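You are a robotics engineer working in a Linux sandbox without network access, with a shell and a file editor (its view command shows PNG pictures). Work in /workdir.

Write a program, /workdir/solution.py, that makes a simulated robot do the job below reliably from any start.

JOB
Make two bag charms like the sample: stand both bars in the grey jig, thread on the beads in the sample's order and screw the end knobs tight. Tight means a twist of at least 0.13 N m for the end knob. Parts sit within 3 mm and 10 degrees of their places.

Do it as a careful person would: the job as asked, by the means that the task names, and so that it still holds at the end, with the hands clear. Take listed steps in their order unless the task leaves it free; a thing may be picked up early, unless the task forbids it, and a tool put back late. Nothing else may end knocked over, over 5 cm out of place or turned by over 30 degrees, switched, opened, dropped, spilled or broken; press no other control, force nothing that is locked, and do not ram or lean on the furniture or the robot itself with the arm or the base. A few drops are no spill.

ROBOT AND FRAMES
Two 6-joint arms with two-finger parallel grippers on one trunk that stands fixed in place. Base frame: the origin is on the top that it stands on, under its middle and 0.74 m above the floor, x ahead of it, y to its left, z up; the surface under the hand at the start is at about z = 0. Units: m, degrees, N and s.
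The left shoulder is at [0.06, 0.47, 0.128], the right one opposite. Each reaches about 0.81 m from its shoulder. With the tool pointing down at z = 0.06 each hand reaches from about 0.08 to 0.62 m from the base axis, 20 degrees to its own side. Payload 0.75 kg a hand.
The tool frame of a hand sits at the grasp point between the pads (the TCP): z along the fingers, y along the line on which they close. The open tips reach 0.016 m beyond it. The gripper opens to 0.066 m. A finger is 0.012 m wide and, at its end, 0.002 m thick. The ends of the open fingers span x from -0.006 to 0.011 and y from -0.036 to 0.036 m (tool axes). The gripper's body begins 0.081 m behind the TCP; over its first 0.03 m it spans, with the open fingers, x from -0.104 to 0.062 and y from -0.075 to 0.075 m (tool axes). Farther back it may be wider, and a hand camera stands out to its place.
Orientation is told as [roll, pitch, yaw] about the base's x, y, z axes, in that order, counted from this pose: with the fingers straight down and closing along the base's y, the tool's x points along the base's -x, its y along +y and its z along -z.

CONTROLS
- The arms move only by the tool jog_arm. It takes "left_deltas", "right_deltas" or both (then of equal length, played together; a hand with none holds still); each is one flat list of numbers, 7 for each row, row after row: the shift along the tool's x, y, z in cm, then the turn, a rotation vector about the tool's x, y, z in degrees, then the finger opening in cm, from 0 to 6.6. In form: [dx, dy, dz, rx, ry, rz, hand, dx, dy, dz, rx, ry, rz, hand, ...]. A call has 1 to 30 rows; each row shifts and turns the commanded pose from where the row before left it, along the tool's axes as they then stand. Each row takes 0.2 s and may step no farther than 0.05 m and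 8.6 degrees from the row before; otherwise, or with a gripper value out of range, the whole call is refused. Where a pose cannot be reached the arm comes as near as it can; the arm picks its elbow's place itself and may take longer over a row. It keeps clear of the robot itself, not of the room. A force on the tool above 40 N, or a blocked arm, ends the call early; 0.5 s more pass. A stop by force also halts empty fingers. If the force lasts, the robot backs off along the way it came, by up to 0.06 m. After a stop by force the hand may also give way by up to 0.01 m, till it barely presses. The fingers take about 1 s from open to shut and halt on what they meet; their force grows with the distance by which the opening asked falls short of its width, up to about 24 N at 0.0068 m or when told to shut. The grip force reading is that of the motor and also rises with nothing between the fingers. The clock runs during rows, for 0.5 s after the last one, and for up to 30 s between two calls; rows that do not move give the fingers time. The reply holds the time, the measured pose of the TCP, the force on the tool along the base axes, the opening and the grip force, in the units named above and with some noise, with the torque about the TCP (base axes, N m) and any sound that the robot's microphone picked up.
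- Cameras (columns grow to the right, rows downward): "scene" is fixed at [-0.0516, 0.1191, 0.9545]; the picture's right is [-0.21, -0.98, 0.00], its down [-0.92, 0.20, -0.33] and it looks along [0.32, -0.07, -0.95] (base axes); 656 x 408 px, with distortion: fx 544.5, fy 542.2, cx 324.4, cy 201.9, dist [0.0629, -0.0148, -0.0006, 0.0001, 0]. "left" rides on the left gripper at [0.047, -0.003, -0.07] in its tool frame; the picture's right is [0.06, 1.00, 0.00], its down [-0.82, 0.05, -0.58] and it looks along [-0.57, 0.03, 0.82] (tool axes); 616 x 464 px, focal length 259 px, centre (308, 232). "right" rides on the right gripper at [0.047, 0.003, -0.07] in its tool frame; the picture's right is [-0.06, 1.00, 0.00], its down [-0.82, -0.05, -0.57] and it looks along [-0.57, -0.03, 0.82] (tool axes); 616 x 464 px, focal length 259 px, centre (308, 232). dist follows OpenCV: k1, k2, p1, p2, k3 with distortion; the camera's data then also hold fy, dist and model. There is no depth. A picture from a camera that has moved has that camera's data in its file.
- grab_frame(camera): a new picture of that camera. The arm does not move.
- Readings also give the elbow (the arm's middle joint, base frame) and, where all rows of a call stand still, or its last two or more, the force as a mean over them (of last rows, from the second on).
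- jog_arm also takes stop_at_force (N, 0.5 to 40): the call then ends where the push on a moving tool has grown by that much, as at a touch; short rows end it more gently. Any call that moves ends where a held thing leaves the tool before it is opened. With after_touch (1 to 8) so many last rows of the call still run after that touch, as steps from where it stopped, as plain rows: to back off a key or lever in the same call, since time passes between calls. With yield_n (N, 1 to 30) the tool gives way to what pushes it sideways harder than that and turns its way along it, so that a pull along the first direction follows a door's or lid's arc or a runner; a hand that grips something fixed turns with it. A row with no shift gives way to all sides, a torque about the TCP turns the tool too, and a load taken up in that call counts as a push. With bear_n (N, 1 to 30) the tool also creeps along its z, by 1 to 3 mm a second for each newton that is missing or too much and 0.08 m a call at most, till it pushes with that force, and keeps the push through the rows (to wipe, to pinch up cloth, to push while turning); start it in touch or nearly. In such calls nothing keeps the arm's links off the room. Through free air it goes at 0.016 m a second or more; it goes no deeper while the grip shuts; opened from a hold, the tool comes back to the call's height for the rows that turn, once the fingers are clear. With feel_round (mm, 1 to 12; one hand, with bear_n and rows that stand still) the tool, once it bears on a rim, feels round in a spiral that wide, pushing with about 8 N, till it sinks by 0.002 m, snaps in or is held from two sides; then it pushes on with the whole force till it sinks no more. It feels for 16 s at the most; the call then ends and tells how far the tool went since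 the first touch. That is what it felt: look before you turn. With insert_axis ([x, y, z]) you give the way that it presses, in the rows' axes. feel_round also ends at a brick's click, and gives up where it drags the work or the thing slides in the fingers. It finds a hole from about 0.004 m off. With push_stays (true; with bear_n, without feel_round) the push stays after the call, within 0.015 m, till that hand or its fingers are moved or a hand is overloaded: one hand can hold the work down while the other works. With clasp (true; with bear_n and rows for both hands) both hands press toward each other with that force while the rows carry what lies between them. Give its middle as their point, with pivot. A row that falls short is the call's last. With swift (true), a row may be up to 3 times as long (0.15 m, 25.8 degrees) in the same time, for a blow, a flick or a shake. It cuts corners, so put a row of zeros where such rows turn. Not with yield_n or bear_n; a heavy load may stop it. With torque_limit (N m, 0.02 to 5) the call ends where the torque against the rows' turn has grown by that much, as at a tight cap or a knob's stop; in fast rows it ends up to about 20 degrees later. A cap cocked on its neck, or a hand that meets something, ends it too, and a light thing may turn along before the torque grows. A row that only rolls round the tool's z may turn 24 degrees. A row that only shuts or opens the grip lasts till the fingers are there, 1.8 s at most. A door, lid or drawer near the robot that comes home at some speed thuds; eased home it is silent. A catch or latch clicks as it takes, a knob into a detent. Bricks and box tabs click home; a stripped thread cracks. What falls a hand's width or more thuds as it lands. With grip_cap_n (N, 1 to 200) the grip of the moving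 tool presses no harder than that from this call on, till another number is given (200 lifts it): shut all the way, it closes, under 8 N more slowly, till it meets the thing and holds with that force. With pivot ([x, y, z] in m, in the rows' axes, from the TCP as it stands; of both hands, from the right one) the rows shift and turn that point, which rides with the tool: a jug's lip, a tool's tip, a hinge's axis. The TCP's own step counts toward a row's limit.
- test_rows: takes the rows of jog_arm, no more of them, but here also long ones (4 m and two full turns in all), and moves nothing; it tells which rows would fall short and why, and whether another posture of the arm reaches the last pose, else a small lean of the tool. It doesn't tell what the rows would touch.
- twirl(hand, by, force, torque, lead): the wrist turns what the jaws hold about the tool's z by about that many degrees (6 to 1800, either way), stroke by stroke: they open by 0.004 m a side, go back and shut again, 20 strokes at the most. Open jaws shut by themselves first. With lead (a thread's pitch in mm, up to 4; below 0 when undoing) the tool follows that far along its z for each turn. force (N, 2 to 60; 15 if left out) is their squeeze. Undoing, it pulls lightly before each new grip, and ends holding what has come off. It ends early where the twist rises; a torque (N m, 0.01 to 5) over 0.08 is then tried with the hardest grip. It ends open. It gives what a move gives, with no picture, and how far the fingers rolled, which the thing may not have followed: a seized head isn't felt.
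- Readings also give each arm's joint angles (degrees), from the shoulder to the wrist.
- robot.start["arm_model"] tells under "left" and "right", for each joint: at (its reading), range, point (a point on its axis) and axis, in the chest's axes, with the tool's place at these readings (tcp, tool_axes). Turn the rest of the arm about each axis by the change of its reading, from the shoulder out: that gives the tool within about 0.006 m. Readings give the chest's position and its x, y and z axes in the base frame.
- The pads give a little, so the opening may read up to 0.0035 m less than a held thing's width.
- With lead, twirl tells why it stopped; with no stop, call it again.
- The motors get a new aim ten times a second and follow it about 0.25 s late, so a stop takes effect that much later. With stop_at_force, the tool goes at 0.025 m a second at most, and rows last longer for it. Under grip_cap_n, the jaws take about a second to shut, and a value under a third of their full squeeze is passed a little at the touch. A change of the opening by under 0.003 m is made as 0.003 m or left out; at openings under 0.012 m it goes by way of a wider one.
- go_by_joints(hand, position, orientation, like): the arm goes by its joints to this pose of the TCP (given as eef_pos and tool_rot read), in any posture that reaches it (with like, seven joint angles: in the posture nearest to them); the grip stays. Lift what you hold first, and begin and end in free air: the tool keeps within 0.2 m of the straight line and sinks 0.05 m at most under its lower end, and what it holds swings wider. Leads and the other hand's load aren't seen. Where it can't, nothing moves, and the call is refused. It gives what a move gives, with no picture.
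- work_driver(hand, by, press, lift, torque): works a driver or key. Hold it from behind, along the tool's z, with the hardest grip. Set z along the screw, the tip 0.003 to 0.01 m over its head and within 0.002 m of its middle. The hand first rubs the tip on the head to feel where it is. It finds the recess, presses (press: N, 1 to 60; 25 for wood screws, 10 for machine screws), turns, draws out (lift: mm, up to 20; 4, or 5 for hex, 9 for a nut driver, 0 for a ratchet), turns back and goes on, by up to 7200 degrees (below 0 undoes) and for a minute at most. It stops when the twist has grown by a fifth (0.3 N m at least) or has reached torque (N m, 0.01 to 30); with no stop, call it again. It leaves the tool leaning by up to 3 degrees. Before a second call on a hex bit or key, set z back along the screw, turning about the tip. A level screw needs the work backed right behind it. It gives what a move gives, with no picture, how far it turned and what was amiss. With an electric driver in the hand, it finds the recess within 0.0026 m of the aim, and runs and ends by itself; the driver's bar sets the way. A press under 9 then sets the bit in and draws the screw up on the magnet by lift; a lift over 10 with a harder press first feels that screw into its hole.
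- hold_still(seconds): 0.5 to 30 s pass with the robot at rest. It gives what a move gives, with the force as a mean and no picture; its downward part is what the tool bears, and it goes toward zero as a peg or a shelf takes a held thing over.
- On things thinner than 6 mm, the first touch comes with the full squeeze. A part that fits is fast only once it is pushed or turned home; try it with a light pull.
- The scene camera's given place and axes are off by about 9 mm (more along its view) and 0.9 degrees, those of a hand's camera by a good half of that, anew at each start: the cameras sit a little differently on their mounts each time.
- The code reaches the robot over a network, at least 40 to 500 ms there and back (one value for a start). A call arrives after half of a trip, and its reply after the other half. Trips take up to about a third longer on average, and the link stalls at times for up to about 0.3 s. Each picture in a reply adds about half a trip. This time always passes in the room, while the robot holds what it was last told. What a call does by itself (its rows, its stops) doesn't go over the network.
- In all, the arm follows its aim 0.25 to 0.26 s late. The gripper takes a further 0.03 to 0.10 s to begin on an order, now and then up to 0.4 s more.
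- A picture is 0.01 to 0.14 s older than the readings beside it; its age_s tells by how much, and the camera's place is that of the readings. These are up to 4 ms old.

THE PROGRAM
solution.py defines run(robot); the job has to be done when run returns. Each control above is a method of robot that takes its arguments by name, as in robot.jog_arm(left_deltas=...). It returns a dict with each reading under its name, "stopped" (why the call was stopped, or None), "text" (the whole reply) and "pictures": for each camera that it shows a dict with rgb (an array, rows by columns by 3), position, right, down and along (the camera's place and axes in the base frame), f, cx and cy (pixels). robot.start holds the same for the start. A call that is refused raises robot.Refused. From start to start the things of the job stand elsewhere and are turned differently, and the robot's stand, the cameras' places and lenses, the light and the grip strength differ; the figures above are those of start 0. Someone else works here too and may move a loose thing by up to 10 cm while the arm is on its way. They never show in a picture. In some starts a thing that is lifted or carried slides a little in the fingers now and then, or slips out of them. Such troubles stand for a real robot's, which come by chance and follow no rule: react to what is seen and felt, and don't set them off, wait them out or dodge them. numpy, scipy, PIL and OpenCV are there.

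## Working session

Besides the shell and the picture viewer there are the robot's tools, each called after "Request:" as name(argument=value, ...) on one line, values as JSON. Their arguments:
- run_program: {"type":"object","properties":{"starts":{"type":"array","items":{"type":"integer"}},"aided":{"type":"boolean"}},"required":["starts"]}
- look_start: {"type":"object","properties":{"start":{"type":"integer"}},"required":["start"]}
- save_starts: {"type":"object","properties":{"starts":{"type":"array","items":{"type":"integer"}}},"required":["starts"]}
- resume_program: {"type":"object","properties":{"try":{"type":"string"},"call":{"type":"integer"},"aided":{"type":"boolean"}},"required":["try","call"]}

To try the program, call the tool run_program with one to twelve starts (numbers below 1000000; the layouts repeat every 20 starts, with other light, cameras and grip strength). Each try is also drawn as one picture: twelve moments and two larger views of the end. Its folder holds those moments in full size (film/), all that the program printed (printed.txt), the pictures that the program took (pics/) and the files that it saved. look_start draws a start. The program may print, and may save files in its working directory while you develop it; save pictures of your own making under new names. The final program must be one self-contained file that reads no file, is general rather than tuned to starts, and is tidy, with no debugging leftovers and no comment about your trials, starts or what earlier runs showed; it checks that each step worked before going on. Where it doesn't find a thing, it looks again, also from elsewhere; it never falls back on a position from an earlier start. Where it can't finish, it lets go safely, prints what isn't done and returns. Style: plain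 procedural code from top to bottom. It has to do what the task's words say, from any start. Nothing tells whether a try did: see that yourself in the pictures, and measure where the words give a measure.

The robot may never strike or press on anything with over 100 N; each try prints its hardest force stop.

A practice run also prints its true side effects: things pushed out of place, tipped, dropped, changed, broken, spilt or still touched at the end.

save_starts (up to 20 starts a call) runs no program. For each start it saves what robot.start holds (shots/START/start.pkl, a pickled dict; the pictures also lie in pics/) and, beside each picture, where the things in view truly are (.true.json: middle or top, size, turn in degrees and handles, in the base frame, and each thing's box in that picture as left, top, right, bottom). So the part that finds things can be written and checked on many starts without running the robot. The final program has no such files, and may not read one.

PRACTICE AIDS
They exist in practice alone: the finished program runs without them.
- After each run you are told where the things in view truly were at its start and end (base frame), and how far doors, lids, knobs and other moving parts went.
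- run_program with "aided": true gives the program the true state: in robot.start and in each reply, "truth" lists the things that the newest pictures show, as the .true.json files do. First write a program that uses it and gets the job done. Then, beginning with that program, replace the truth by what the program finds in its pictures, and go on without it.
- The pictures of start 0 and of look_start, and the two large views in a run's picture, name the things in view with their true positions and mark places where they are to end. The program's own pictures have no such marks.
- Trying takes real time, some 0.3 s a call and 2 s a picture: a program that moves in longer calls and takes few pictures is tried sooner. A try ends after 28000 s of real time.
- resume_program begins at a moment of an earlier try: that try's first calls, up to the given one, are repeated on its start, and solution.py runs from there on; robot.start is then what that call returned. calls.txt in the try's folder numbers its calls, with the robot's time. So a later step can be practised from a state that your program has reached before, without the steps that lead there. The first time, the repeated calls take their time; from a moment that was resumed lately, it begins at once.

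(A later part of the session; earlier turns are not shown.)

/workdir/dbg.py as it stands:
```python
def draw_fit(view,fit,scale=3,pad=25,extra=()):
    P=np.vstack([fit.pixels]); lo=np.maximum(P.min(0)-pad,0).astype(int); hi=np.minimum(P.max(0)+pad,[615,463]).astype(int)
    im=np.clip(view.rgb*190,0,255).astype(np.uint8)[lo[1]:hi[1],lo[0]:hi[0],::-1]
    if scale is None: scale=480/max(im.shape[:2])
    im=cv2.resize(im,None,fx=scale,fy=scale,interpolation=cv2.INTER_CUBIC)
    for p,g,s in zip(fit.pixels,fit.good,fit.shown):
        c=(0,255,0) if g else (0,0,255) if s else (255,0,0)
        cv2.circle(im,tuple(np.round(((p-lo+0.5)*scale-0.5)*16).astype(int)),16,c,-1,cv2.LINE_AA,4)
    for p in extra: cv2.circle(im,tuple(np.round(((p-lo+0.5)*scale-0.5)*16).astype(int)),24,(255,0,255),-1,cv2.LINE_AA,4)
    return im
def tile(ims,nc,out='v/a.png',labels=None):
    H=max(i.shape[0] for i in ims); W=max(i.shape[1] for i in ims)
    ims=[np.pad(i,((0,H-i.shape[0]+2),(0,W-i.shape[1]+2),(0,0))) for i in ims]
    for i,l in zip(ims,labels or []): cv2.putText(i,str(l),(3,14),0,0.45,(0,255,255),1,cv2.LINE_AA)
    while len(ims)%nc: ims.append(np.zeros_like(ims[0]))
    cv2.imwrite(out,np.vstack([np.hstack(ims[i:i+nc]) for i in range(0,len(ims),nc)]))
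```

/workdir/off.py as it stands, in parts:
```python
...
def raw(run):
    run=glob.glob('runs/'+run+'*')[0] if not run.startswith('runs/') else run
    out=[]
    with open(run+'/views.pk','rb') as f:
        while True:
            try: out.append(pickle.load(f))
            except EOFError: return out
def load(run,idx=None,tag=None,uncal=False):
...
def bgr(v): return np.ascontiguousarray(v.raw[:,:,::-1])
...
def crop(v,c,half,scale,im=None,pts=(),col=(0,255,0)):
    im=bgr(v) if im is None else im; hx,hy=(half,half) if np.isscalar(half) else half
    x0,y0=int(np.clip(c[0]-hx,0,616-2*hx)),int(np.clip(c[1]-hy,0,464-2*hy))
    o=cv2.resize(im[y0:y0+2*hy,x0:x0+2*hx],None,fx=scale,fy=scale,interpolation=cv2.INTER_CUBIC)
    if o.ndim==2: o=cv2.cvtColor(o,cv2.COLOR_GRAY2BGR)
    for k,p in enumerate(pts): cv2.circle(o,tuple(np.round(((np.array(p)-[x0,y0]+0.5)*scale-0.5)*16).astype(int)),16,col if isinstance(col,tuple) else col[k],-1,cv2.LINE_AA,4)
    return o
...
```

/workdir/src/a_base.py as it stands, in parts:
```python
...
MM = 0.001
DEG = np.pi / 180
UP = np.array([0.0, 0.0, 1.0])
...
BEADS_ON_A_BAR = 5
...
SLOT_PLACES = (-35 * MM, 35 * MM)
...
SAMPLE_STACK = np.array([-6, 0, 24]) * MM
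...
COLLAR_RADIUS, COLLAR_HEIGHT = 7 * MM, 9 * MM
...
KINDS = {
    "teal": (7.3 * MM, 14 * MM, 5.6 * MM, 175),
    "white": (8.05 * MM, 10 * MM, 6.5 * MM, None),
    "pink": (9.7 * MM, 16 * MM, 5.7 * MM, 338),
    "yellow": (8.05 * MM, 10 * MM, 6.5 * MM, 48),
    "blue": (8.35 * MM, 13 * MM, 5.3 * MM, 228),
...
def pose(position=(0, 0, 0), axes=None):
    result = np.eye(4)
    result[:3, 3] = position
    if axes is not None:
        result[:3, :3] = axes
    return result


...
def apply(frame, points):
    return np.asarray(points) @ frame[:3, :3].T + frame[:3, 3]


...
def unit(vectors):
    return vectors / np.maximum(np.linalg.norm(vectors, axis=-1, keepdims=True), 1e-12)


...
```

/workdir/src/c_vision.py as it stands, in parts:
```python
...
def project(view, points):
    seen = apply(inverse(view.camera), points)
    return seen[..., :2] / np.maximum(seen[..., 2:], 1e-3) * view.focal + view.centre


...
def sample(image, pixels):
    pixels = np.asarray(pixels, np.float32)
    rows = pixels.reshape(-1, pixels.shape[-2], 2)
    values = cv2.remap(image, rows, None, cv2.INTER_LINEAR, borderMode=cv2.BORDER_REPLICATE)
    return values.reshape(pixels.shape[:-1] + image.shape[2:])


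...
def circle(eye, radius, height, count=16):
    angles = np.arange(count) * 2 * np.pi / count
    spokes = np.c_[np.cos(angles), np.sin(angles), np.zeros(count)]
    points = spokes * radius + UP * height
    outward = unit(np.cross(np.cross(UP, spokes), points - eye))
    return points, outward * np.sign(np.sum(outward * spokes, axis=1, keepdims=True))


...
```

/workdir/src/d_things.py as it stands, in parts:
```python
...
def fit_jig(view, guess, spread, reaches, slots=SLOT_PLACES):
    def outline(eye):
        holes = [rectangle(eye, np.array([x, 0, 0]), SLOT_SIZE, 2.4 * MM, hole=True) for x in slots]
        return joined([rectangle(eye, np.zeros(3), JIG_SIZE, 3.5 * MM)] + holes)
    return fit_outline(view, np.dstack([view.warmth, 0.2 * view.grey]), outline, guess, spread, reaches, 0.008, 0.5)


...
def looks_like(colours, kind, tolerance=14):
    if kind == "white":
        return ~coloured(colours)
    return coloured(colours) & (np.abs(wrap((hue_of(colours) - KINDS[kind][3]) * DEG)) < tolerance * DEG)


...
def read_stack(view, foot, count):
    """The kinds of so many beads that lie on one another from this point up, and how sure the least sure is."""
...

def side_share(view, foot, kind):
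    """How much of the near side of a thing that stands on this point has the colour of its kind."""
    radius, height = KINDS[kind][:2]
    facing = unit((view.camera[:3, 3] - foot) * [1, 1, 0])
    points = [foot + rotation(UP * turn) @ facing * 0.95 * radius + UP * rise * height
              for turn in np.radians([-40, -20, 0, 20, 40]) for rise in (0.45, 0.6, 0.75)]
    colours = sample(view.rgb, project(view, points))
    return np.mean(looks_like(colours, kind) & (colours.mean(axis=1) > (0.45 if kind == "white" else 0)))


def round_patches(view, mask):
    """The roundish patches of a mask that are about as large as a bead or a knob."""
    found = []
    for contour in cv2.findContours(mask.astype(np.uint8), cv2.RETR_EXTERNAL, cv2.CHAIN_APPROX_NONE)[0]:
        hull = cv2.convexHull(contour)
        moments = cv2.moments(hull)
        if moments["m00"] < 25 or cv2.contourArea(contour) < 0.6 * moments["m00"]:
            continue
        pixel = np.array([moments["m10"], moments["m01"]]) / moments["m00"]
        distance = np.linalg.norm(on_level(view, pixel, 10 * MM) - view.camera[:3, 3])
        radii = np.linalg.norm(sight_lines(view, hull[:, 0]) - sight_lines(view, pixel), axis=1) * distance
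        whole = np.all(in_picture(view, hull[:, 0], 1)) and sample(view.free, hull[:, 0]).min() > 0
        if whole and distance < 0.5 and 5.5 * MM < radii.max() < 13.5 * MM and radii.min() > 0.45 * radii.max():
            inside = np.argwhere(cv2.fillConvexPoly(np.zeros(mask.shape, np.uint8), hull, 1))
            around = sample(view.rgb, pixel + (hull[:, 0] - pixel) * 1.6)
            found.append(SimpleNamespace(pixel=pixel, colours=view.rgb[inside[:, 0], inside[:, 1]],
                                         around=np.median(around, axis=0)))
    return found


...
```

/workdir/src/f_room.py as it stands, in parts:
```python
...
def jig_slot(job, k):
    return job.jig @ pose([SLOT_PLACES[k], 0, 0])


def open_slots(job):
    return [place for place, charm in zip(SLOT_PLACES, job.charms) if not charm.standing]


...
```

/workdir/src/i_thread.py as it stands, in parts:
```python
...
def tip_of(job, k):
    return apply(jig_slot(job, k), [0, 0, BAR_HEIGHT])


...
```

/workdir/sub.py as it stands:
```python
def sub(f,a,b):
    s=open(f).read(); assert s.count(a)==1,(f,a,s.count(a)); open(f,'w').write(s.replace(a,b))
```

Request:
run_program(starts=[28,32,33,34], aided=true)

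```text
start 28: the program ran to its end; ended at 935 s after 705 calls; force stops 0; side effects: none; picture: runs/037_start28/film.png
truly, at the start (base frame, m): beading jig middle [0.177, -0.043, 0.012], turned -37.0 degrees; charm bar middle [0.204, -0.192, 0.055], turned -59.0 degrees; teal bead middle [0.382, 0.19, 0.011], turned 83.0 degrees; white bead middle [0.372, 0.104, 0.009], turned 83.0 degrees; pink bead middle [0.291, 0.201, 0.012], turned 83.0 degrees; yellow bead middle [0.281, 0.115, 0.009], turned 83.0 degrees; blue bead middle [0.286, 0.158, 0.011], turned 83.0 degrees; charm bar middle [0.23, -0.235, 0.055], turned -59.0 degrees; teal bead middle [0.342, 0.238, 0.011], turned 83.0 degrees; white bead middle [0.332, 0.152, 0.009], turned 83.0 degrees; pink bead middle [0.327, 0.11, 0.012], turned 83.0 degrees; yellow bead middle [0.296, 0.243, 0.009], turned 83.0 degrees; blue bead middle [0.377, 0.147, 0.011], turned 83.0 degrees; end knob middle [0.305, -0.096, 0.008], turned 77.0 degrees; end knob middle [0.404, -0.153, 0.008], turned 100.0 degrees; sample charm middle [0.38, -0.031, 0.075], turned -67.0 degrees
truly, at the end (base frame, m): beading jig middle [0.177, -0.043, 0.012], turned -37.0 degrees; charm bar middle [0.149, -0.022, 0.057], turned -39.0 degrees; teal bead middle [0.148, -0.022, 0.04], turned 93.0 degrees; white bead middle [0.149, -0.022, 0.052], turned -64.0 degrees; pink bead middle [0.149, -0.021, 0.065], turned 130.0 degrees; yellow bead middle [0.205, -0.064, 0.078], turned 60.0 degrees; blue bead middle [0.205, -0.064, 0.089], turned 66.0 degrees; white bead middle [0.204, -0.064, 0.052], turned 74.0 degrees; pink bead middle [0.205, -0.063, 0.065], turned 43.0 degrees; yellow bead middle [0.149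, -0.022, 0.078], turned 36.0 degrees; blue bead middle [0.148, -0.022, 0.089], turned 57.0 degrees; end knob middle [0.149, -0.022, 0.104], turned 180.0 degrees; end knob middle [0.205, -0.064, 0.104], turned 129.0 degrees; rack side middle [0.312, -0.455, 0.085], turned -90.0 degrees; rack peg middle [0.297, -0.365, 0.039], turned 90.0 degrees; rack peg middle [0.333, -0.365, 0.039], turned 90.0 degrees
Charm 1 is done.
Charm 2 is done.
[164 245s v48] MISSED white
[171 252s v49] MISSED white
[182 263s v50] MISSED white
[220 302s v57] MISSED pink
4 events; ['turned 2284 [0.14, 0.1, 0.15]', 'turned 2340 [0.13, 0.09, 0.12, 0.1, 0.14]']

start 32: the program ran to its end; ended at 790 s after 623 calls; force stops 0; side effects: none; picture: runs/037_start32/film.png
truly, at the start (base frame, m): beading jig middle [0.159, -0.142, 0.012], turned -95.0 degrees; charm bar middle [0.302, -0.057, 0.055], turned -73.0 degrees; teal bead middle [0.247, 0.191, 0.011], turned 72.0 degrees; white bead middle [0.221, 0.109, 0.009], turned 72.0 degrees; pink bead middle [0.159, 0.219, 0.012], turned 72.0 degrees; yellow bead middle [0.133, 0.137, 0.009], turned 72.0 degrees; blue bead middle [0.146, 0.178, 0.011], turned 72.0 degrees; charm bar middle [0.317, -0.105, 0.055], turned -73.0 degrees; teal bead middle [0.216, 0.246, 0.011], turned 72.0 degrees; white bead middle [0.19, 0.164, 0.009], turned 72.0 degrees; pink bead middle [0.177, 0.123, 0.012], turned 72.0 degrees; yellow bead middle [0.172, 0.26, 0.009], turned 72.0 degrees; blue bead middle [0.234, 0.15, 0.011], turned 72.0 degrees; end knob middle [0.247, -0.172, 0.008], turned 104.0 degrees; end knob middle [0.2, -0.29, 0.008], turned 171.0 degrees; sample charm middle [0.421, -0.007, 0.075], turned -69.0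 degrees
truly, at the end (base frame, m): beading jig middle [0.159, -0.142, 0.012], turned -95.0 degrees; charm bar middle [0.162, -0.107, 0.057], turned -97.0 degrees; teal bead middle [0.251, 0.19, 0.011], turned 73.0 degrees; white bead middle [0.221, 0.108, 0.009], turned 87.0 degrees; pink bead middle [0.157, -0.176, 0.065], turned 99.0 degrees; yellow bead middle [0.137, 0.134, 0.009], turned 73.0 degrees; blue bead middle [0.15, 0.175, 0.011], turned 73.0 degrees; charm bar middle [0.156, -0.177, 0.057], turned -95.0 degrees; teal bead middle [0.157, -0.176, 0.04], turned 73.0 degrees; white bead middle [0.157, -0.177, 0.052], turned 89.0 degrees; pink bead middle [0.183, 0.127, 0.012], turned 75.0 degrees; yellow bead middle [0.175, 0.258, 0.009], turned 73.0 degrees; blue bead middle [0.238, 0.149, 0.011], turned 73.0 degrees; end knob middle [0.247, -0.172, 0.008], turned 104.0 degrees; end knob middle [0.2, -0.29, 0.008], turned 171.0 degrees; rack side middle [0.312, -0.455, 0.085], turned -90.0 degrees
Trying again, as the jig cannot be measured.
Trying again, as the jig cannot be measured.
Trying again, as the jig cannot be measured.
Trying again, as the jig cannot be measured.
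Trying again, as the jig cannot be measured.
Trying again, as the jig cannot be measured.
Trying again, as the jig cannot be measured.
Trying again, as the jig cannot be measured.
Trying again, as the jig cannot be measured.
Trying again, as the jig cannot be measured.
Stopped, as the jig cannot be measured.
Charm 1 is not done: it lacks beads, it has no tight knob.
Charm 2 is not done: it lacks beads, it has no tight knob.
[186 247s v63] TROUBLE thread_bead the jig cannot be measured [246.48 
[218 286s v73] TROUBLE thread_bead the jig cannot be measured [144.06 
[266 346s v90] TROUBLE thread_bead the jig cannot be measured [122.02 
[298 388s v100] TROUBLE thread_bead the jig cannot be measured [143.88
[335 437s v111] TROUBLE thread_bead the jig cannot be measured [144.34
13 events; []

start 33: the program ran to its end; ended at 861 s after 686 calls; force stops 0; side effects: none; picture: runs/037_start33/film.png
truly, at the start (base frame, m): beading jig middle [0.245, -0.017, 0.012], turned 177.0 degrees; charm bar middle [0.352, -0.183, 0.055], turned -66.0 degrees; teal bead middle [0.289, 0.223, 0.011], turned 127.0 degrees; white bead middle [0.34, 0.155, 0.009], turned 127.0 degrees; pink bead middle [0.215, 0.168, 0.012], turned 127.0 degrees; yellow bead middle [0.267, 0.099, 0.009], turned 127.0 degrees; blue bead middle [0.241, 0.134, 0.011], turned 127.0 degrees; charm bar middle [0.372, -0.228, 0.055], turned -66.0 degrees; teal bead middle [0.226, 0.23, 0.011], turned 127.0 degrees; white bead middle [0.278, 0.161, 0.009], turned 127.0 degrees; pink bead middle [0.304, 0.127, 0.012], turned 127.0 degrees; yellow bead middle [0.189, 0.202, 0.009], turned 127.0 degrees; blue bead middle [0.315, 0.189, 0.011], turned 127.0 degrees; end knob middle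 [0.161, -0.094, 0.008], turned 157.0 degrees; end knob middle [0.261, -0.288, 0.008], turned 169.0 degrees; sample charm middle [0.395, -0.066, 0.075], turned -119.0 degrees
truly, at the end (base frame, m): beading jig middle [0.245, -0.017, 0.012], turned 177.0 degrees; charm bar middle [0.21, -0.015, 0.057], turned 174.0 degrees; teal bead middle [0.209, -0.014, 0.04], turned 107.0 degrees; white bead middle [0.209, -0.015, 0.052], turned 82.0 degrees; pink bead middle [0.21, -0.015, 0.065], turned 156.0 degrees; yellow bead middle [0.21, -0.016, 0.078], turned 69.0 degrees; blue bead middle [0.28, -0.02, 0.089], turned 115.0 degrees; charm bar middle [0.28, -0.019, 0.057], turned -6.0 degrees; teal bead middle [0.28, -0.019, 0.04], turned 131.0 degrees; white bead middle [0.28, -0.019, 0.052], turned 118.0 degrees; pink bead middle [0.28, -0.02, 0.065], turned 152.0 degrees; yellow bead middle [0.28, -0.02, 0.078], turned 123.0 degrees; blue bead middle [0.21, -0.015, 0.089], turned 89.0 degrees; end knob middle [0.28, -0.019, 0.104], turned -17.0 degrees; end knob middle [0.21, -0.015, 0.104], turned 177.0 degrees; rack side middle [0.312, -0.455, 0.085], turned -90.0 degrees
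Charm 1 is done.
Charm 2 is done.
[142 212s v46] MISSED teal
1 events; ['turned 2283 [0.12, 0.13, 0.13]', 'turned 2282 [0.12, 0.11, 0.15]']

start 34: the program ran to its end; ended at 580 s after 467 calls; force stops 0; side effects: none; picture: runs/037_start34/film.png
truly, at the start (base frame, m): beading jig middle [0.168, -0.04, 0.012], turned -30.0 degrees; charm bar middle [0.224, -0.158, 0.055], turned -57.0 degrees; teal bead middle [0.46, 0.189, 0.011], turned 85.0 degrees; white bead middle [0.452, 0.104, 0.009], turned 85.0 degrees; pink bead middle [0.368, 0.198, 0.012], turned 85.0 degrees; yellow bead middle [0.36, 0.112, 0.009], turned 85.0 degrees; blue bead middle [0.364, 0.155, 0.011], turned 85.0 degrees; charm bar middle [0.251, -0.2, 0.055], turned -57.0 degrees; teal bead middle [0.418, 0.236, 0.011], turned 85.0 degrees; white bead middle [0.41, 0.151, 0.009], turned 85.0 degrees; pink bead middle [0.406, 0.108, 0.012], turned 85.0 degrees; yellow bead middle [0.372, 0.24, 0.009], turned 85.0 degrees; blue bead middle [0.456, 0.146, 0.011], turned 85.0 degrees; end knob middle [0.383, -0.103, 0.008], turned 164.0 degrees; end knob middle [0.306, -0.315, 0.008], turned 171.0 degrees; red bead middle [0.414, 0.193, 0.012], turned 85.0 degrees
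truly, at the end (base frame, m): beading jig middle [0.168, -0.04, 0.012], turned -30.0 degrees; charm bar middle [0.199, -0.058, 0.057], turned -30.0 degrees; teal bead middle [0.199, -0.058, 0.04], turned 78.0 degrees; white bead middle [0.198, -0.058, 0.052], turned 73.0 degrees; pink bead middle [0.199, -0.058, 0.065], turned 71.0 degrees; yellow bead middle [0.361, 0.111, 0.009], turned 85.0 degrees; blue bead middle [0.199, -0.058, 0.102], turned 100.0 degrees; charm bar middle [0.138, -0.023, 0.057], turned 150.0 degrees; teal bead middle [0.419, 0.236, 0.011], turned 85.0 degrees; white bead middle [0.47, 0.185, 0.009], turned 88.0 degrees; pink bead middle [0.407, 0.107, 0.012], turned 85.0 degrees; yellow bead middle [0.198, -0.058, 0.078], turned 38.0 degrees; blue bead middle [0.198, -0.058, 0.089], turned 49.0 degrees; end knob middle [0.383, -0.103, 0.008], turned 164.0 degrees; end knob middle [0.306, -0.315, 0.008], turned 171.0 degrees; rack side middle [0.312, -0.455, 0.085], turned -90.0 degrees
Trying again, as a blue bead has not got onto its bar.
Trying again, as a blue bead has not got onto its bar.
Trying again, as no blue part is to be seen within reach.
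Trying again, as no blue part is to be seen within reach.
Trying again, as no blue part is to be seen within reach.
Stopped, as no blue part is to be seen within reach.
Charm 1 is not done: it lacks beads, it has no tight knob.
Charm 2 is not done: it lacks beads, it has no tight knob.
[256 308s v69] TROUBLE thread_bead a blue bead has not got onto its ba
[287 336s v75] TROUBLE thread_bead a blue bead has not got onto its ba
[330 392s v95] TROUBLE thread_bead no blue part is to be seen within r
[374 452s v115] TROUBLE thread_bead no blue part is to be seen within 
[418 513s v135] TROUBLE thread_bead no blue part is to be seen within 
6 events; []
```

```bash
cd /workdir && grep -h -E "THREADED" runs/037*/log.txt | awk '{printf "%s:%s ", $5,$6}'; echo; sed -n '/chose/,$p' runs/037_start32/log.txt | grep -E "chose|jig|TROUBLE|held|THREAD" | sed -n 1,60p | cut -c1-110 | uniq | grep -v "chose cost.*{'yaw': [-0-9]*}" | head -50; sed -n '/v4[4-9]\]/p;/v50\]/p' runs/037_start28/log.txt | cut -c1-190 | grep -v chose | head -60
```

```text
teal:0.80 white:1.00 pink:0.93 yellow:0.93 blue:0.60 teal:0.80 white:1.00 pink:1.00 yellow:1.00 blue:0.67 teal:1.00 white:1.00 teal:1.00 white:1.00 pink:0.67 yellow:1.00 blue:0.80 teal:1.00 white:1.00 pink:0.27 yellow:0.53 blue:0.73 teal:0.47 white:1.00 pink:0.80 yellow:0.33 blue:0.13 blue:0.00 
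[121 173s v41]   chose cost 3.94 room 13 {'yaw': -117, 'lean': 35}
[121 173s v41]   chose cost 3.74 room 14 {'yaw': -86, 'lean': 35}
[132 190s v45]   held 0.70 c0.79 s0.74 w 13.1 [ 1.8   0.   14.39] [0.61 0.29 1.24] fit [ 0.58  0.28  1.26 -1.4
[135 196s v46]   jig 0.94 n30 [ 0.73 -0.28  0.19  0.01 -0.   -0.02]
[135 196s v46]   held 0.57 c0.78 s0.78 w 13.1 [ 0.59  0.29 13.73] [-0.08 -0.11 -0.17] fit [ 0.7  -0.09 -0.57 -
[148 206s v47]   jig 1.00 n32 [-0.09  0.38  0.41  0.01  0.    0.2 ]
[148 206s v47] THREADED teal 1.00
[148 206s v47]   chose cost 4.14 room 13 {'yaw': -112, 'lean': 35}
[148 206s v47]   chose cost 4.50 room 10 {'yaw': -113, 'lean': 35}
[160 216s v52]   held 0.65 c1.00 s0.76 w 15.4 [ 3.27  0.   14.21] [-0.07  0.18 -0.12] fit [-1.44  0.16  0.62 -
[163 221s v53]   jig 0.93 n26 [ 0.38 -0.11 -0.03  0.01 -0.01  0.01]
[169 228s v55]   jig 0.41 n11 [ 0.34  0.42 -0.05  0.    0.    0.21]
[180 240s v60]   jig 0.90 n27 [-0.31 -0.16 -0.25  0.01 -0.01  0.21]
[186 247s v63] TROUBLE thread_bead the jig cannot be measured [246.48  -6.49 205.05]
[194 259s v63]   chose cost 4.52 room 10 {'yaw': -113, 'lean': 35}
[204 266s v67]   held 0.82 c1.00 s0.70 w 15.6 [ 3.11  0.   15.52] [0.24 0.2  0.45] fit [0.18 0.2  0.48 2.78] t
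[207 271s v68]   jig 0.89 n25 [ 0.48  0.78 -0.09  0.01 -0.01  0.07]
[211 277s v70]   jig 0.90 n28 [ 0.55 -0.01 -0.03  0.01 -0.01  0.09]
[216 283s v72]   jig 0.94 n29 [-0.03  0.23 -0.04  0.02 -0.01  0.16]
[218 286s v73] TROUBLE thread_bead the jig cannot be measured [144.06 -66.84 220.23]
[228 302s v74]   chose cost 4.38 room 11 {'yaw': -7, 'lean': 35}
[228 302s v74]   chose cost 4.36 room 11 {'yaw': -97, 'lean': 35}
[238 312s v78]   held 0.88 c1.00 s0.68 w 15.4 [ 3.08  0.   14.1 ] [0.16 0.3  0.31] fit [ 0.92  0.31 -0.08  2.1
[241 318s v79]   jig 0.97 n29 [-0.06  0.25 -0.07  0.02 -0.01  0.16]
[253 331s v84]   jig 0.96 n26 [-0.36 -0.01  0.03  0.01 -0.    0.31]
[258 337s v86]   jig 0.43 n12 [ 1.76  0.01 -0.16  0.   -0.01 -0.05]
[266 346s v90] TROUBLE thread_bead the jig cannot be measured [122.02  91.84 211.86]
[274 358s v90]   chose cost 4.39 room 11 {'yaw': -7, 'lean': 35}
[284 369s v94]   held 0.55 c1.00 s0.76 w 15.4 [ 3.42  0.   14.22] [-0.09  0.14 -0.16] fit [-0.3   0.14 -0.05  
[288 375s v95]   jig 1.00 n29 [-0.38  0.07 -0.14  0.02 -0.01  0.16]
[292 380s v97]   jig 0.93 n27 [-0.14  0.16 -0.09  0.01 -0.01  0.18]
[296 385s v99]   jig 0.97 n28 [-0.15 -0.   -0.16  0.01 -0.01  0.06]
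[298 388s v100] TROUBLE thread_bead the jig cannot be measured [143.88 -67.55 217.96]
[308 405s v101]   chose cost 4.24 room 12 {'yaw': -22, 'lean': 35}
[308 405s v101]   chose cost 4.69 room 9 {'yaw': -97, 'lean': 35}
[318 415s v105]   held 0.53 c1.00 s0.70 w 15.4 [ 4.74  0.   13.64] [0.21 0.18 0.4 ] fit [0.34 0.18 0.33 0.78] 
[322 421s v106]   jig 0.93 n26 [-0.02  0.3  -0.02  0.01 -0.01  0.11]
[328 428s v108]   jig 0.93 n25 [ 0.12  0.13 -0.02  0.   -0.    0.03]
[333 434s v110]   jig 0.97 n29 [-0.16 -0.07 -0.39  0.02 -0.02  0.14]
[335 437s v111] TROUBLE thread_bead the jig cannot be measured [144.34 -65.24 219.07]
[343 450s v111]   chose cost 4.71 room 9 {'yaw': -97, 'lean': 35}
[353 461s v115]   held SLID 0.82 c1.00 s0.68 w 15.4 [ 3.48  0.   15.38] [0.05 0.21 1.97] fit [1.26 0.24 1.34 2
[356 465s v116]   jig 0.43 n12 [ 1.61  0.19 -0.15  0.   -0.    0.06]
[361 472s v118]   jig 0.45 n13 [ 0.2   0.21  0.05 -0.    0.    0.04]
[370 481s v122]   jig 0.97 n30 [ 0.62  0.15 -0.02  0.01 -0.01  0.16]
[370 481s v122]   held 0.65 c1.00 s0.71 w 15.4 [ 2.31  0.21 13.8 ] [-0.12 -0.06 -0.24] fit [ 1.45 -0.03 -1.07 
[383 492s v123]   jig 0.94 n29 [ 0.01 -0.1  -0.19  0.02 -0.01  0.02]
[388 498s v125]   jig 0.91 n29 [ 0.19  0.2   0.    0.01 -0.01  0.09]
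[394 505s v127]   jig 0.97 n31 [ 0.12  0.47 -0.04  0.01 -0.01  0.17]
[394 505s v127] THREADED white 1.00
[145 226s v44]    white fit 0.91 c1.00 s0.91 [ 0.33  0.12 -0.86] true [332, 152, 9] tilt 0
[145 226s v44]       dz -0.0 size dz -0.9
[147 228s v45]    white fit 1.00 c1.00 s0.90 [-0.4  -0.17 -0.89] true [332, 152, 9] tilt 0
[147 228s v45]       dz -0.8 size dz -0.9
[147 228s v45]  grasp miss out/side/up [ 0.05 -0.04 16.98] rot [-0.2  0.1  0. ] Fz 3.8 w 26.4
[150 230s v46]    white fit 1.00 c1.00 s0.90 [ 0.15  0.07 -0.17] true [332, 152, 9] tilt 0
[150 230s v46]       dz -1.0 size dz -1.0
[150 230s v46]  grasp miss out/side/up [ 0.82 -0.52 -0.26] rot [-0.1 -0.1 -0.3] Fz 2.6 w 26.4
[153 233s v47]   held 0.86 c1.00 s0.76 w 15.5 [ 2.47  0.   14.09] [0.23 0.1  0.2 ] fit [0.18 0.1  0.26 0.35] true-tool [-15.   6. -13.] tilt 0
[157 238s v48]   jig 0.87 n54 [-0.23 -0.06 -0.05 -0.    0.02  0.08]
[157 238s v48]   held 0.88 c1.00 s0.79 w 15.3 [ 2.2   0.1  13.94] [0.74 0.02 0.66] fit [ 1.63  0.06 -0.35  0.84] true-tool [-10.   2. -15.] tilt 0
[157 238s v48]   tip 0.77 [0.4 0.2 0. ]
[157 238s v48]   AIM [-0.00046, -0.00285, 0.03564] yaw -74
[162 244s v48]  over (free 2.0) miss out/side/up [-0.11 -0.7   0.9 ] rot [-0.  -0.1 -0.1] Fz -3.3 w 15.3
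[163 244s v48]  on -1 miss out/side/up [ 1.03 -0.76  0.1 ] rot [-0.  -0.2 -0.1] Fz 5.3 w 15.3
[164 245s v48]  on 2 miss out/side/up [ 1.45 -0.39  2.98] rot [ 0.3 -0.5  0.3] Fz 8.8 w 15.3
[164 245s v48] MISSED white
[167 248s v49]   jig 0.94 n58 [ 0.11  0.15 -0.04  0.    0.01 -0.07]
[167 248s v49]   held 0.93 c1.00 s0.81 w 15.3 [ 1.34  0.12 13.45] [ 0.01 -0.01  0.01] fit [ 0.96  0.03 -1.06  0.36] true-tool [-10.   2. -15.] tilt 1
[167 248s v49]   tip 0.78 [0.4 0.2 0. ]
[167 248s v49]   AIM [-0.00037, -0.00336, 0.03386] yaw -74
[169 250s v49]  over (free 1.6) miss out/side/up [0.13 0.7  2.64] rot [ 0.1 -0.2 -0. ] Fz 1.6 w 15.3
[170 251s v49]  on -1 miss out/side/up [-1.63  0.72 -3.92] rot [-0.3  0.   0.2] Fz 2.7 w 15.3
[171 252s v49]  on 2 miss out/side/up [ 0.25 -0.62  6.94] rot [ 0.1 -0.4  0.1] Fz -3.5 w 15.3
[171 252s v49] MISSED white
[174 254s v50]   jig 0.92 n55 [ 0.11 -0.16  0.16 -0.    0.02  0.02]
[174 254s v50]   held 0.88 c1.00 s0.79 w 15.3 [ 1.32  0.12 13.44] [-0.01  0.02 -0.01] fit [ 0.97  0.06 -1.12  0.27] true-tool [-10.   2. -15.] tilt 0
[174 254s v50]   tip 0.79 [0.4 0.2 0. ]
[174 254s v50]   AIM [9e-05, -0.00344, 0.03479] yaw -74
[179 260s v50]  over (free 2.6) miss out/side/up [-1.74  1.88 -3.8 ] rot [-0.3  0.3  0.2] Fz 4.0 w 15.3
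[180 261s v50]  on -1 miss out/side/up [ 1.36 -0.3   2.  ] rot [ 0.  -0.7  0.1] Fz -1.5 w 15.3
[181 262s v50]  on 2 miss out/side/up [ 1.31 -1.44  4.37] rot [ 0.2 -0.6 -0. ] Fz 2.4 w 15.3
[182 263s v50]  on 5 miss out/side/up [ 0.67 -0.81  5.98] rot [ 0.1 -0.5  0.1] Fz 8.5 w 15.3
[182 263s v50] MISSED white
```

```bash
cd /workdir && sed -n '/v51\]/p;/v5[678]\]/p' runs/037_start28/log.txt | cut -c1-150 | grep -v -E "chose|jig |tip " | head -50; echo; sed -n '/v4[5-7]\]/p' runs/037_start33/log.txt | cut -c1-150 | grep -v -E "chose|jig " | head -30
cat > t47.py <<'E'
from off import *
ims=[]
V=load('037_start32',[53,55,86,116])
for k,v in V.items():
    job=v.job
    spread = np.array([4 * MM, 4 * MM, 1.5 * MM, 0.25 * DEG, 0.25 * DEG, 2 * DEG])
    fit = fit_jig(v, job.jig, spread, (8, 5, 3, 2, 2), open_slots(job))
    im=bgr(v)
    for p,g,s in zip(fit.pixels,fit.good,fit.shown):
        if s: cv2.circle(im,tuple(np.round(p).astype(int)),1,(0,255,0) if g else (0,0,255),-1)
    ims.append(im[80:464,80:540])
V=load('037_start34',[62,63,68,69,75])
for k in (63,68,69,75):
    v=V[k]; c=project(v,apply(v.job.jig@pose([SLOT_PLACES[0],0,0]),[0,0,0.06])); c2=project(v,apply(v.job.jig@pose([SLOT_PLACES[1],0,0]),[0,0,0.06]))
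    c=c if abs(c[0]-308)+abs(c[1]-170)<abs(c2[0]-308)+abs(c2[1]-170) else c2
    ims.append(crop(v,c,(46,38),5))
tile(ims,4)
E
python t47.py
```

```text
[185 265s v51]   held 0.91 c1.00 s0.78 w 15.3 [ 1.33  0.13 13.45] [ 0.   -0.02  0.  ] fit [ 0.96  0.02 -1.08  0.87] true-tool [-10.   2. -15.] tilt 0
[185 265s v51]   AIM [-0.00044, -0.00373, 0.03545] yaw -74
[188 268s v51]  over (free 1.2) miss out/side/up [-0.65  0.34  0.12] rot [-0.2  0.2  0.1] Fz 1.9 w 15.3
[189 269s v51]  on -1 miss out/side/up [-0.98 -0.32 -4.13] rot [0.3 0.  0. ] Fz 1.5 w 15.3
[190 270s v51]  on 2 miss out/side/up [-0.36  0.63  1.71] rot [ 0.  -0.2  0.1] Fz -3.3 w 15.3
[191 271s v51]  on 5 miss out/side/up [0.12 1.1  4.85] rot [-0.3 -0.3  0.1] Fz 3.5 w 15.3
[192 272s v51]  on 8 miss out/side/up [ 1.4  -0.48  4.12] rot [ 0.  -0.5 -0.5] Fz 2.2 w 15.3
[193 273s v51]  on 13 miss out/side/up [ 0.55 -1.17  1.7 ] rot [ 0.2 -0.4 -0. ] Fz 4.2 w 15.3
[194 274s v51]  on 20 miss out/side/up [ 1.19 -0.52  2.22] rot [0.  0.  0.1] Fz 3.9 w 15.3
[209 290s v56]   held 0.89 c0.76 s0.73 w 17.9 [-0.72  0.   11.42] [0.26 0.14 0.25] fit [ 0.83  0.16 -0.36  0.82] true-tool [-11.   4. -10.] tilt 0
[212 294s v57]   held 0.91 c0.99 s0.82 w 17.9 [-1.03  0.14 11.22] [ 0. -0.  0.] fit [ 0.96  0.03 -1.02  0.86] true-tool [-10.   0. -12.] tilt 1
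[212 294s v57]   AIM [7e-05, -0.00402, 0.037] yaw -74
[217 299s v57]  over (free 4.1) miss out/side/up [ 0.16 -0.79  0.25] rot [ 0.2  0.  -0.1] Fz -2.0 w 17.9
[218 300s v57]  on -1 miss out/side/up [-1.1   0.53 -4.12] rot [-0.1  0.2 -0. ] Fz 2.3 w 17.9
[219 301s v57]  on 2 miss out/side/up [2.53 0.75 4.82] rot [-0.2 -0.6 -0. ] Fz -2.6 w 17.9
[220 302s v57]  on 5 miss out/side/up [ 1.95 -0.11  5.39] rot [ 0.  -0.5 -0. ] Fz 12.4 w 17.9
[220 302s v57] MISSED pink
[223 304s v58]   held 0.91 c0.99 s0.84 w 17.9 [-1.03  0.13 11.22] [ 0.01 -0.    0.01] fit [ 0.96  0.03 -1.01  0.73] true-tool [-10.   1. -12.] tilt 0
[223 304s v58]   AIM [0.0015, -0.00344, 0.03951] yaw -74
[225 307s v58]  over (free 0.8) miss out/side/up [-0.    0.64  0.4 ] rot [-0.1 -0.3  0.1] Fz 0.8 w 17.9
[226 308s v58]  on -1 miss out/side/up [-1.55 -0.65  1.08] rot [0. 0. 0.] Fz 4.0 w 17.9
[227 308s v58]  on 2 miss out/side/up [-1.07 -0.79  0.88] rot [0.  0.2 0. ] Fz 3.4 w 17.9
[228 310s v58]  on 5 miss out/side/up [ 0.35 -0.94  1.59] rot [ 0.  -0.2  0. ] Fz 1.9 w 17.9
[229 310s v58]  on 8 miss out/side/up [ 1.52 -0.9   1.9 ] rot [ 0.  -0.4  0.1] Fz 3.5 w 17.9
[230 311s v58]  on 13 miss out/side/up [-0.11 -0.08 -0.69] rot [-0.1  0.   0.2] Fz 4.8 w 17.9
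[231 312s v58]  on 20 miss out/side/up [ 0.3  -0.12  0.41] rot [-0.1  0.  -0.2] Fz 4.8 w 17.9

[132 201s v45]   held 0.45 c1.00 s0.57 w 13.5 [ 1.03  0.   11.36] [ 0.18 -0.98  0.07] fit [-0.08 -0.99  0.55  0.43] true-tool [17. -7. -9.] tilt 1
[135 206s v46]   held 0.66 c0.64 s0.73 w 13.5 [ 0.85 -0.98 11.29] [-0.02  0.2  -0.  ] fit [-0.69  0.16  1.24  2.05] true-tool [ 14.  -8. -10.] tilt 1
[135 206s v46]   tip 0.72 [0.4 0.6 0. ]
[135 206s v46]   AIM [0.00338, -0.00137, 0.03603] yaw -67
[138 209s v46]  over (free 3.7) miss out/side/up [0.52 0.51 0.83] rot [-0.3 -0.1  0.1] Fz 4.2 w 13.5
[139 210s v46]  on -1 miss out/side/up [-1.15 -1.55 -5.35] rot [0.3 0.4 0. ] Fz 2.6 w 13.5
[140 211s v46]  on 2 miss out/side/up [0.68 0.84 1.13] rot [-0.2 -0.2 -0.1] Fz -5.7 w 13.5
[141 212s v46]  on 5 miss out/side/up [0.29 0.44 4.32] rot [ 0.  -0.6 -0.1] Fz 6.0 w 13.5
[142 212s v46]  on 8 miss out/side/up [1.2  0.28 6.82] rot [ 0.1 -0.9 -0.1] Fz 15.3 w 13.5
[142 212s v46] MISSED teal
[145 214s v47]   held 0.75 c0.60 s0.74 w 13.5 [ 0.86 -0.78 11.29] [0.1  0.03 0.05] fit [-0.77 -0.02  1.65  2.26] true-tool [ 14.  -9. -10.] tilt 0
[145 214s v47]   tip 0.72 [0.2 0.6 0. ]
[145 214s v47]   AIM [0.00269, -0.00265, 0.03702] yaw -67
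[147 217s v47]  over (free 3.7) miss out/side/up [ 0.77 -0.05  0.37] rot [ 0.  -0.3  0.1] Fz 3.7 w 13.5
[148 218s v47]  on -1 miss out/side/up [-0.54  0.14  0.17] rot [0.  0.1 0.1] Fz 4.4 w 13.5
[149 218s v47]  on 2 miss out/side/up [0.22 0.15 2.37] rot [ 0.  -0.1  0.1] Fz 5.7 w 13.5
[150 219s v47]  on 5 miss out/side/up [ 0.27  0.21 -0.34] rot [-0.1 -0.1  0.1] Fz 4.1 w 13.5
[151 220s v47]  on 8 miss out/side/up [ 0.29 -0.56  0.18] rot [ 0.   0.1 -0.3] Fz 4.6 w 13.5
[152 221s v47]  on 13 miss out/side/up [-0.14 -1.17 -2.02] rot [ 0.1  0.2 -0. ] Fz 2.0 w 13.5
[153 222s v47]  on 20 miss out/side/up [ 0.68 -0.77  2.38] rot [ 0.1 -0.2  0.2] Fz 2.2 w 13.5
```

View /workdir/v/a.png

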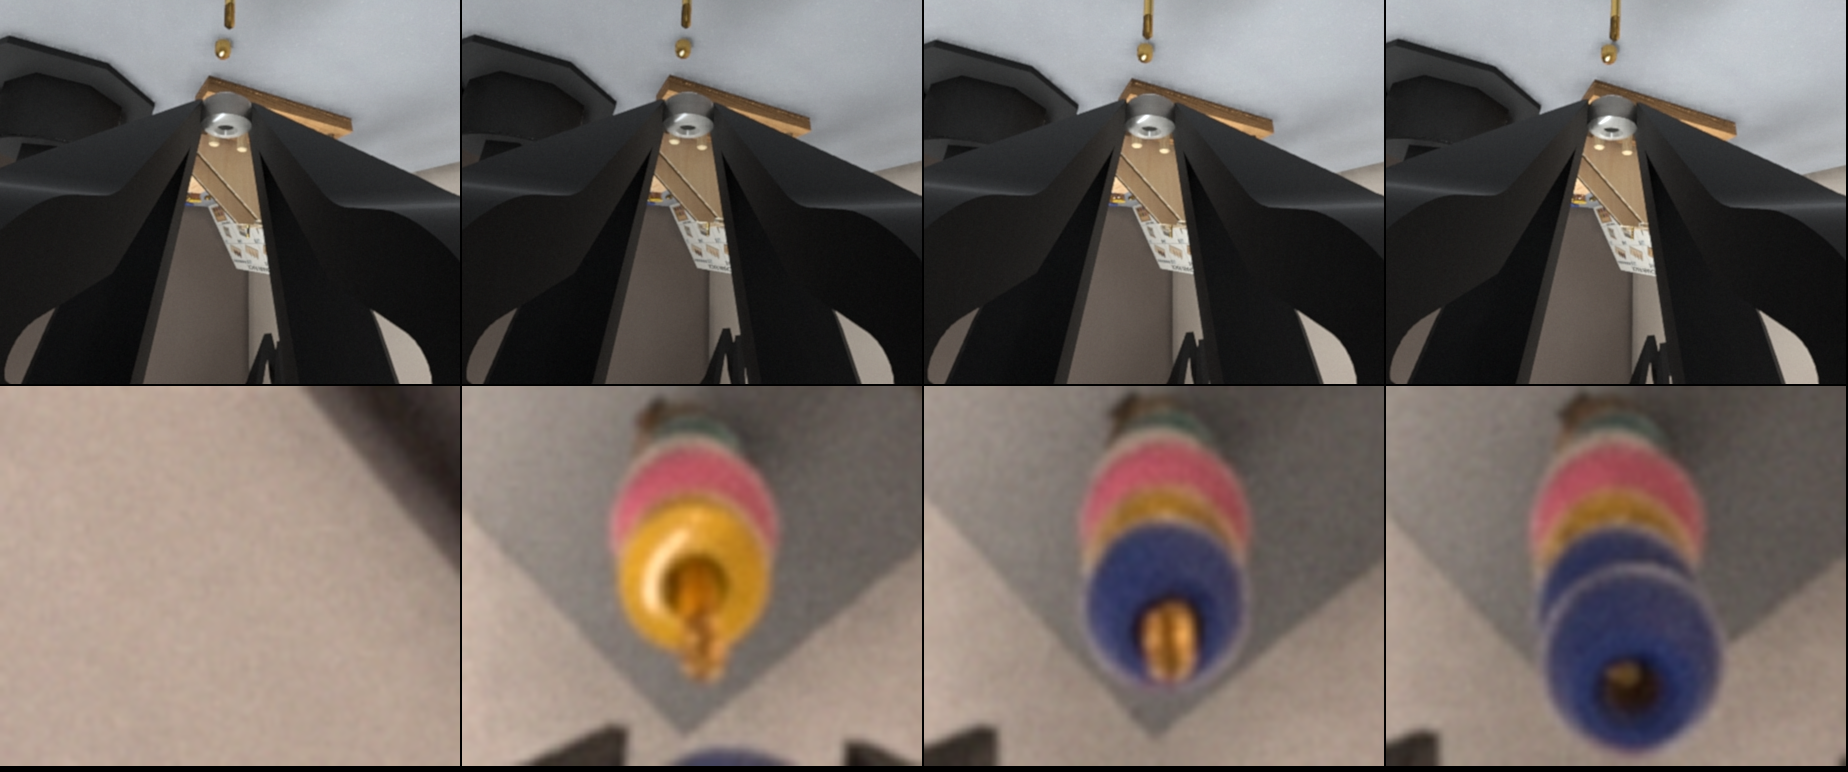

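```bash
cd /workdir && python - <<'E'
from sub import sub
s=open('src/d_things.py').read()
i=s.index('def side_share('); j=s.index('def round_patches(')
s=s[:i]+'''def side_share(view, foot, kind):
    """How much of the near side of a thing that stands on this point has the colour of its kind."""
    radius, height = KINDS[kind][:2]
    sight = unit(foot + UP * height / 2 - view.camera[:3, 3])
    side = unit(np.cross(sight, UP))
    points = [foot + UP * height / 2 + radius * (down * np.cross(sight, side) + across * side)
              for down in (0.4, 0.55, 0.7) for across in (-0.4, -0.2, 0, 0.2, 0.4)]
    colours = sample(view.rgb, project(view, points))
    return np.mean(looks_like(colours, kind) & (colours.mean(axis=1) > (0.3 if kind == "white" else 0)))


'''+s[j:]
open('src/d_things.py','w').write(s)
E
cat > t50.py <<'E'
from off import *
import collections
order=['teal','white','pink','yellow','blue']
P=collections.defaultdict(list); A=collections.defaultdict(list); S=[]
for run in sorted(glob.glob('runs/03[2-47]*')):
    try: R=raw(run)
    except Exception: continue
    idx=[k for k,r in enumerate(R) if r['tag'].endswith(('thread_bead','thread_bead/look_at_bar','set_on_bar','set_on_bar/look_at_bar','read_sample')) ]
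    V=load(run,idx)
    for k,v in V.items():
        job=v.job
        if 'read_sample' in v.tag:
            foot=apply(job.sample,SAMPLE_STACK)
            o,sure=max((read_stack(v, foot + UP * rise * MM, BEADS_ON_A_BAR) for rise in (0, -1.5, 1.5, -3, 3)), key=lambda r: r[1])
            S.append('%.2f%s'%(sure,'' if o==order else '!')); continue
        if v.arm.name!='left': continue
        kk=int(np.argmin([np.linalg.norm(tip_of(job,j)[:2]-apply(v.tool,[0,0,0.012])[:2]) for j in (0,1)]))
        if np.linalg.norm(tip_of(job,kk)[:2]-apply(v.tool,[0,0,0.012])[:2])>0.02: continue
        b=job.charms[kk].beads
        if len(b)==5: continue
        foot=apply(jig_slot(job,kk),UP*(COLLAR_HEIGHT+sum(KINDS[x][1] for x in b)))
        kind=order[len(b)]
        (A if v.arm.holding else P)[kind].append((round(side_share(v,foot,kind),2),run[5:8]+run[14:],k))
for kind in order: print(kind,len(P[kind]),'present',[(float(a),b,c) for a,b,c in sorted(P[kind])[:4]],'absent',[(float(a),b,c) for a,b,c in sorted(A[kind])[-2:]])
print(' '.join(S))
E
python t50.py; for r in runs/037*; do grep "  held " $r/log.txt | sed 's/.*w [0-9.]* \[//; s/\].*//' | awk '{printf "%s ",$2}' | cut -c1-200; echo; done
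```

```text
teal 30 present [(0.93, '0324', 45), (0.93, '0325', 89), (1.0, '0321', 46), (1.0, '0321', 80)] absent [(0.0, '03733', 79), (0.0, '03734', 42)]
white 30 present [(1.0, '0321', 52), (1.0, '0321', 86), (1.0, '0322', 53), (1.0, '0324', 51)] absent [(0.13, '03733', 85), (0.2, '03732', 55)]
pink 27 present [(1.0, '0321', 58), (1.0, '0321', 92), (1.0, '0324', 58), (1.0, '0325', 58)] absent [(1.0, '03732', 194), (1.0, '03732', 196)]
yellow 24 present [(1.0, '0321', 64), (1.0, '0321', 98), (1.0, '0324', 64), (1.0, '0325', 66)] absent [(0.0, '03733', 97), (0.0, '03734', 61)]
blue 25 present [(0.47, '03734', 75), (0.87, '0324', 70), (0.87, '0325', 79), (0.87, '03734', 69)] absent [(0.0, '03734', 68), (0.93, '03734', 74)]
1.00 1.00 1.00 1.00 1.00 0.93 1.00 1.00 1.00 1.00 1.00 1.00 1.00 1.00 1.00 1.00 1.00 1.00
0. 0.2 0. 0.1 0.12 0.12 0.13 0. 0.14 0.13 0. 0.16 0. 0.18 0. 0.27 0. 0.13 0. 0.13 0. 0.33 0. 0.18 0. -0.2 0. -0.04 

0. 0.29 0. 0. 0. 0. 0. 0. 0.21 0. 0.04 0. 0. 0. 0. 0. 

0. -0.98 -0.78 0. -0.82 0. -0.78 0. -0.88 0. -0.72 0. -1.01 0. -0.79 0. -0.76 0. -0.76 0. -0.74 0. -0.4 0. -0.43 

0. -0.35 0. -0.46 0. -0.3 0. -0.19 0. -0.15 0. -0.22 
```

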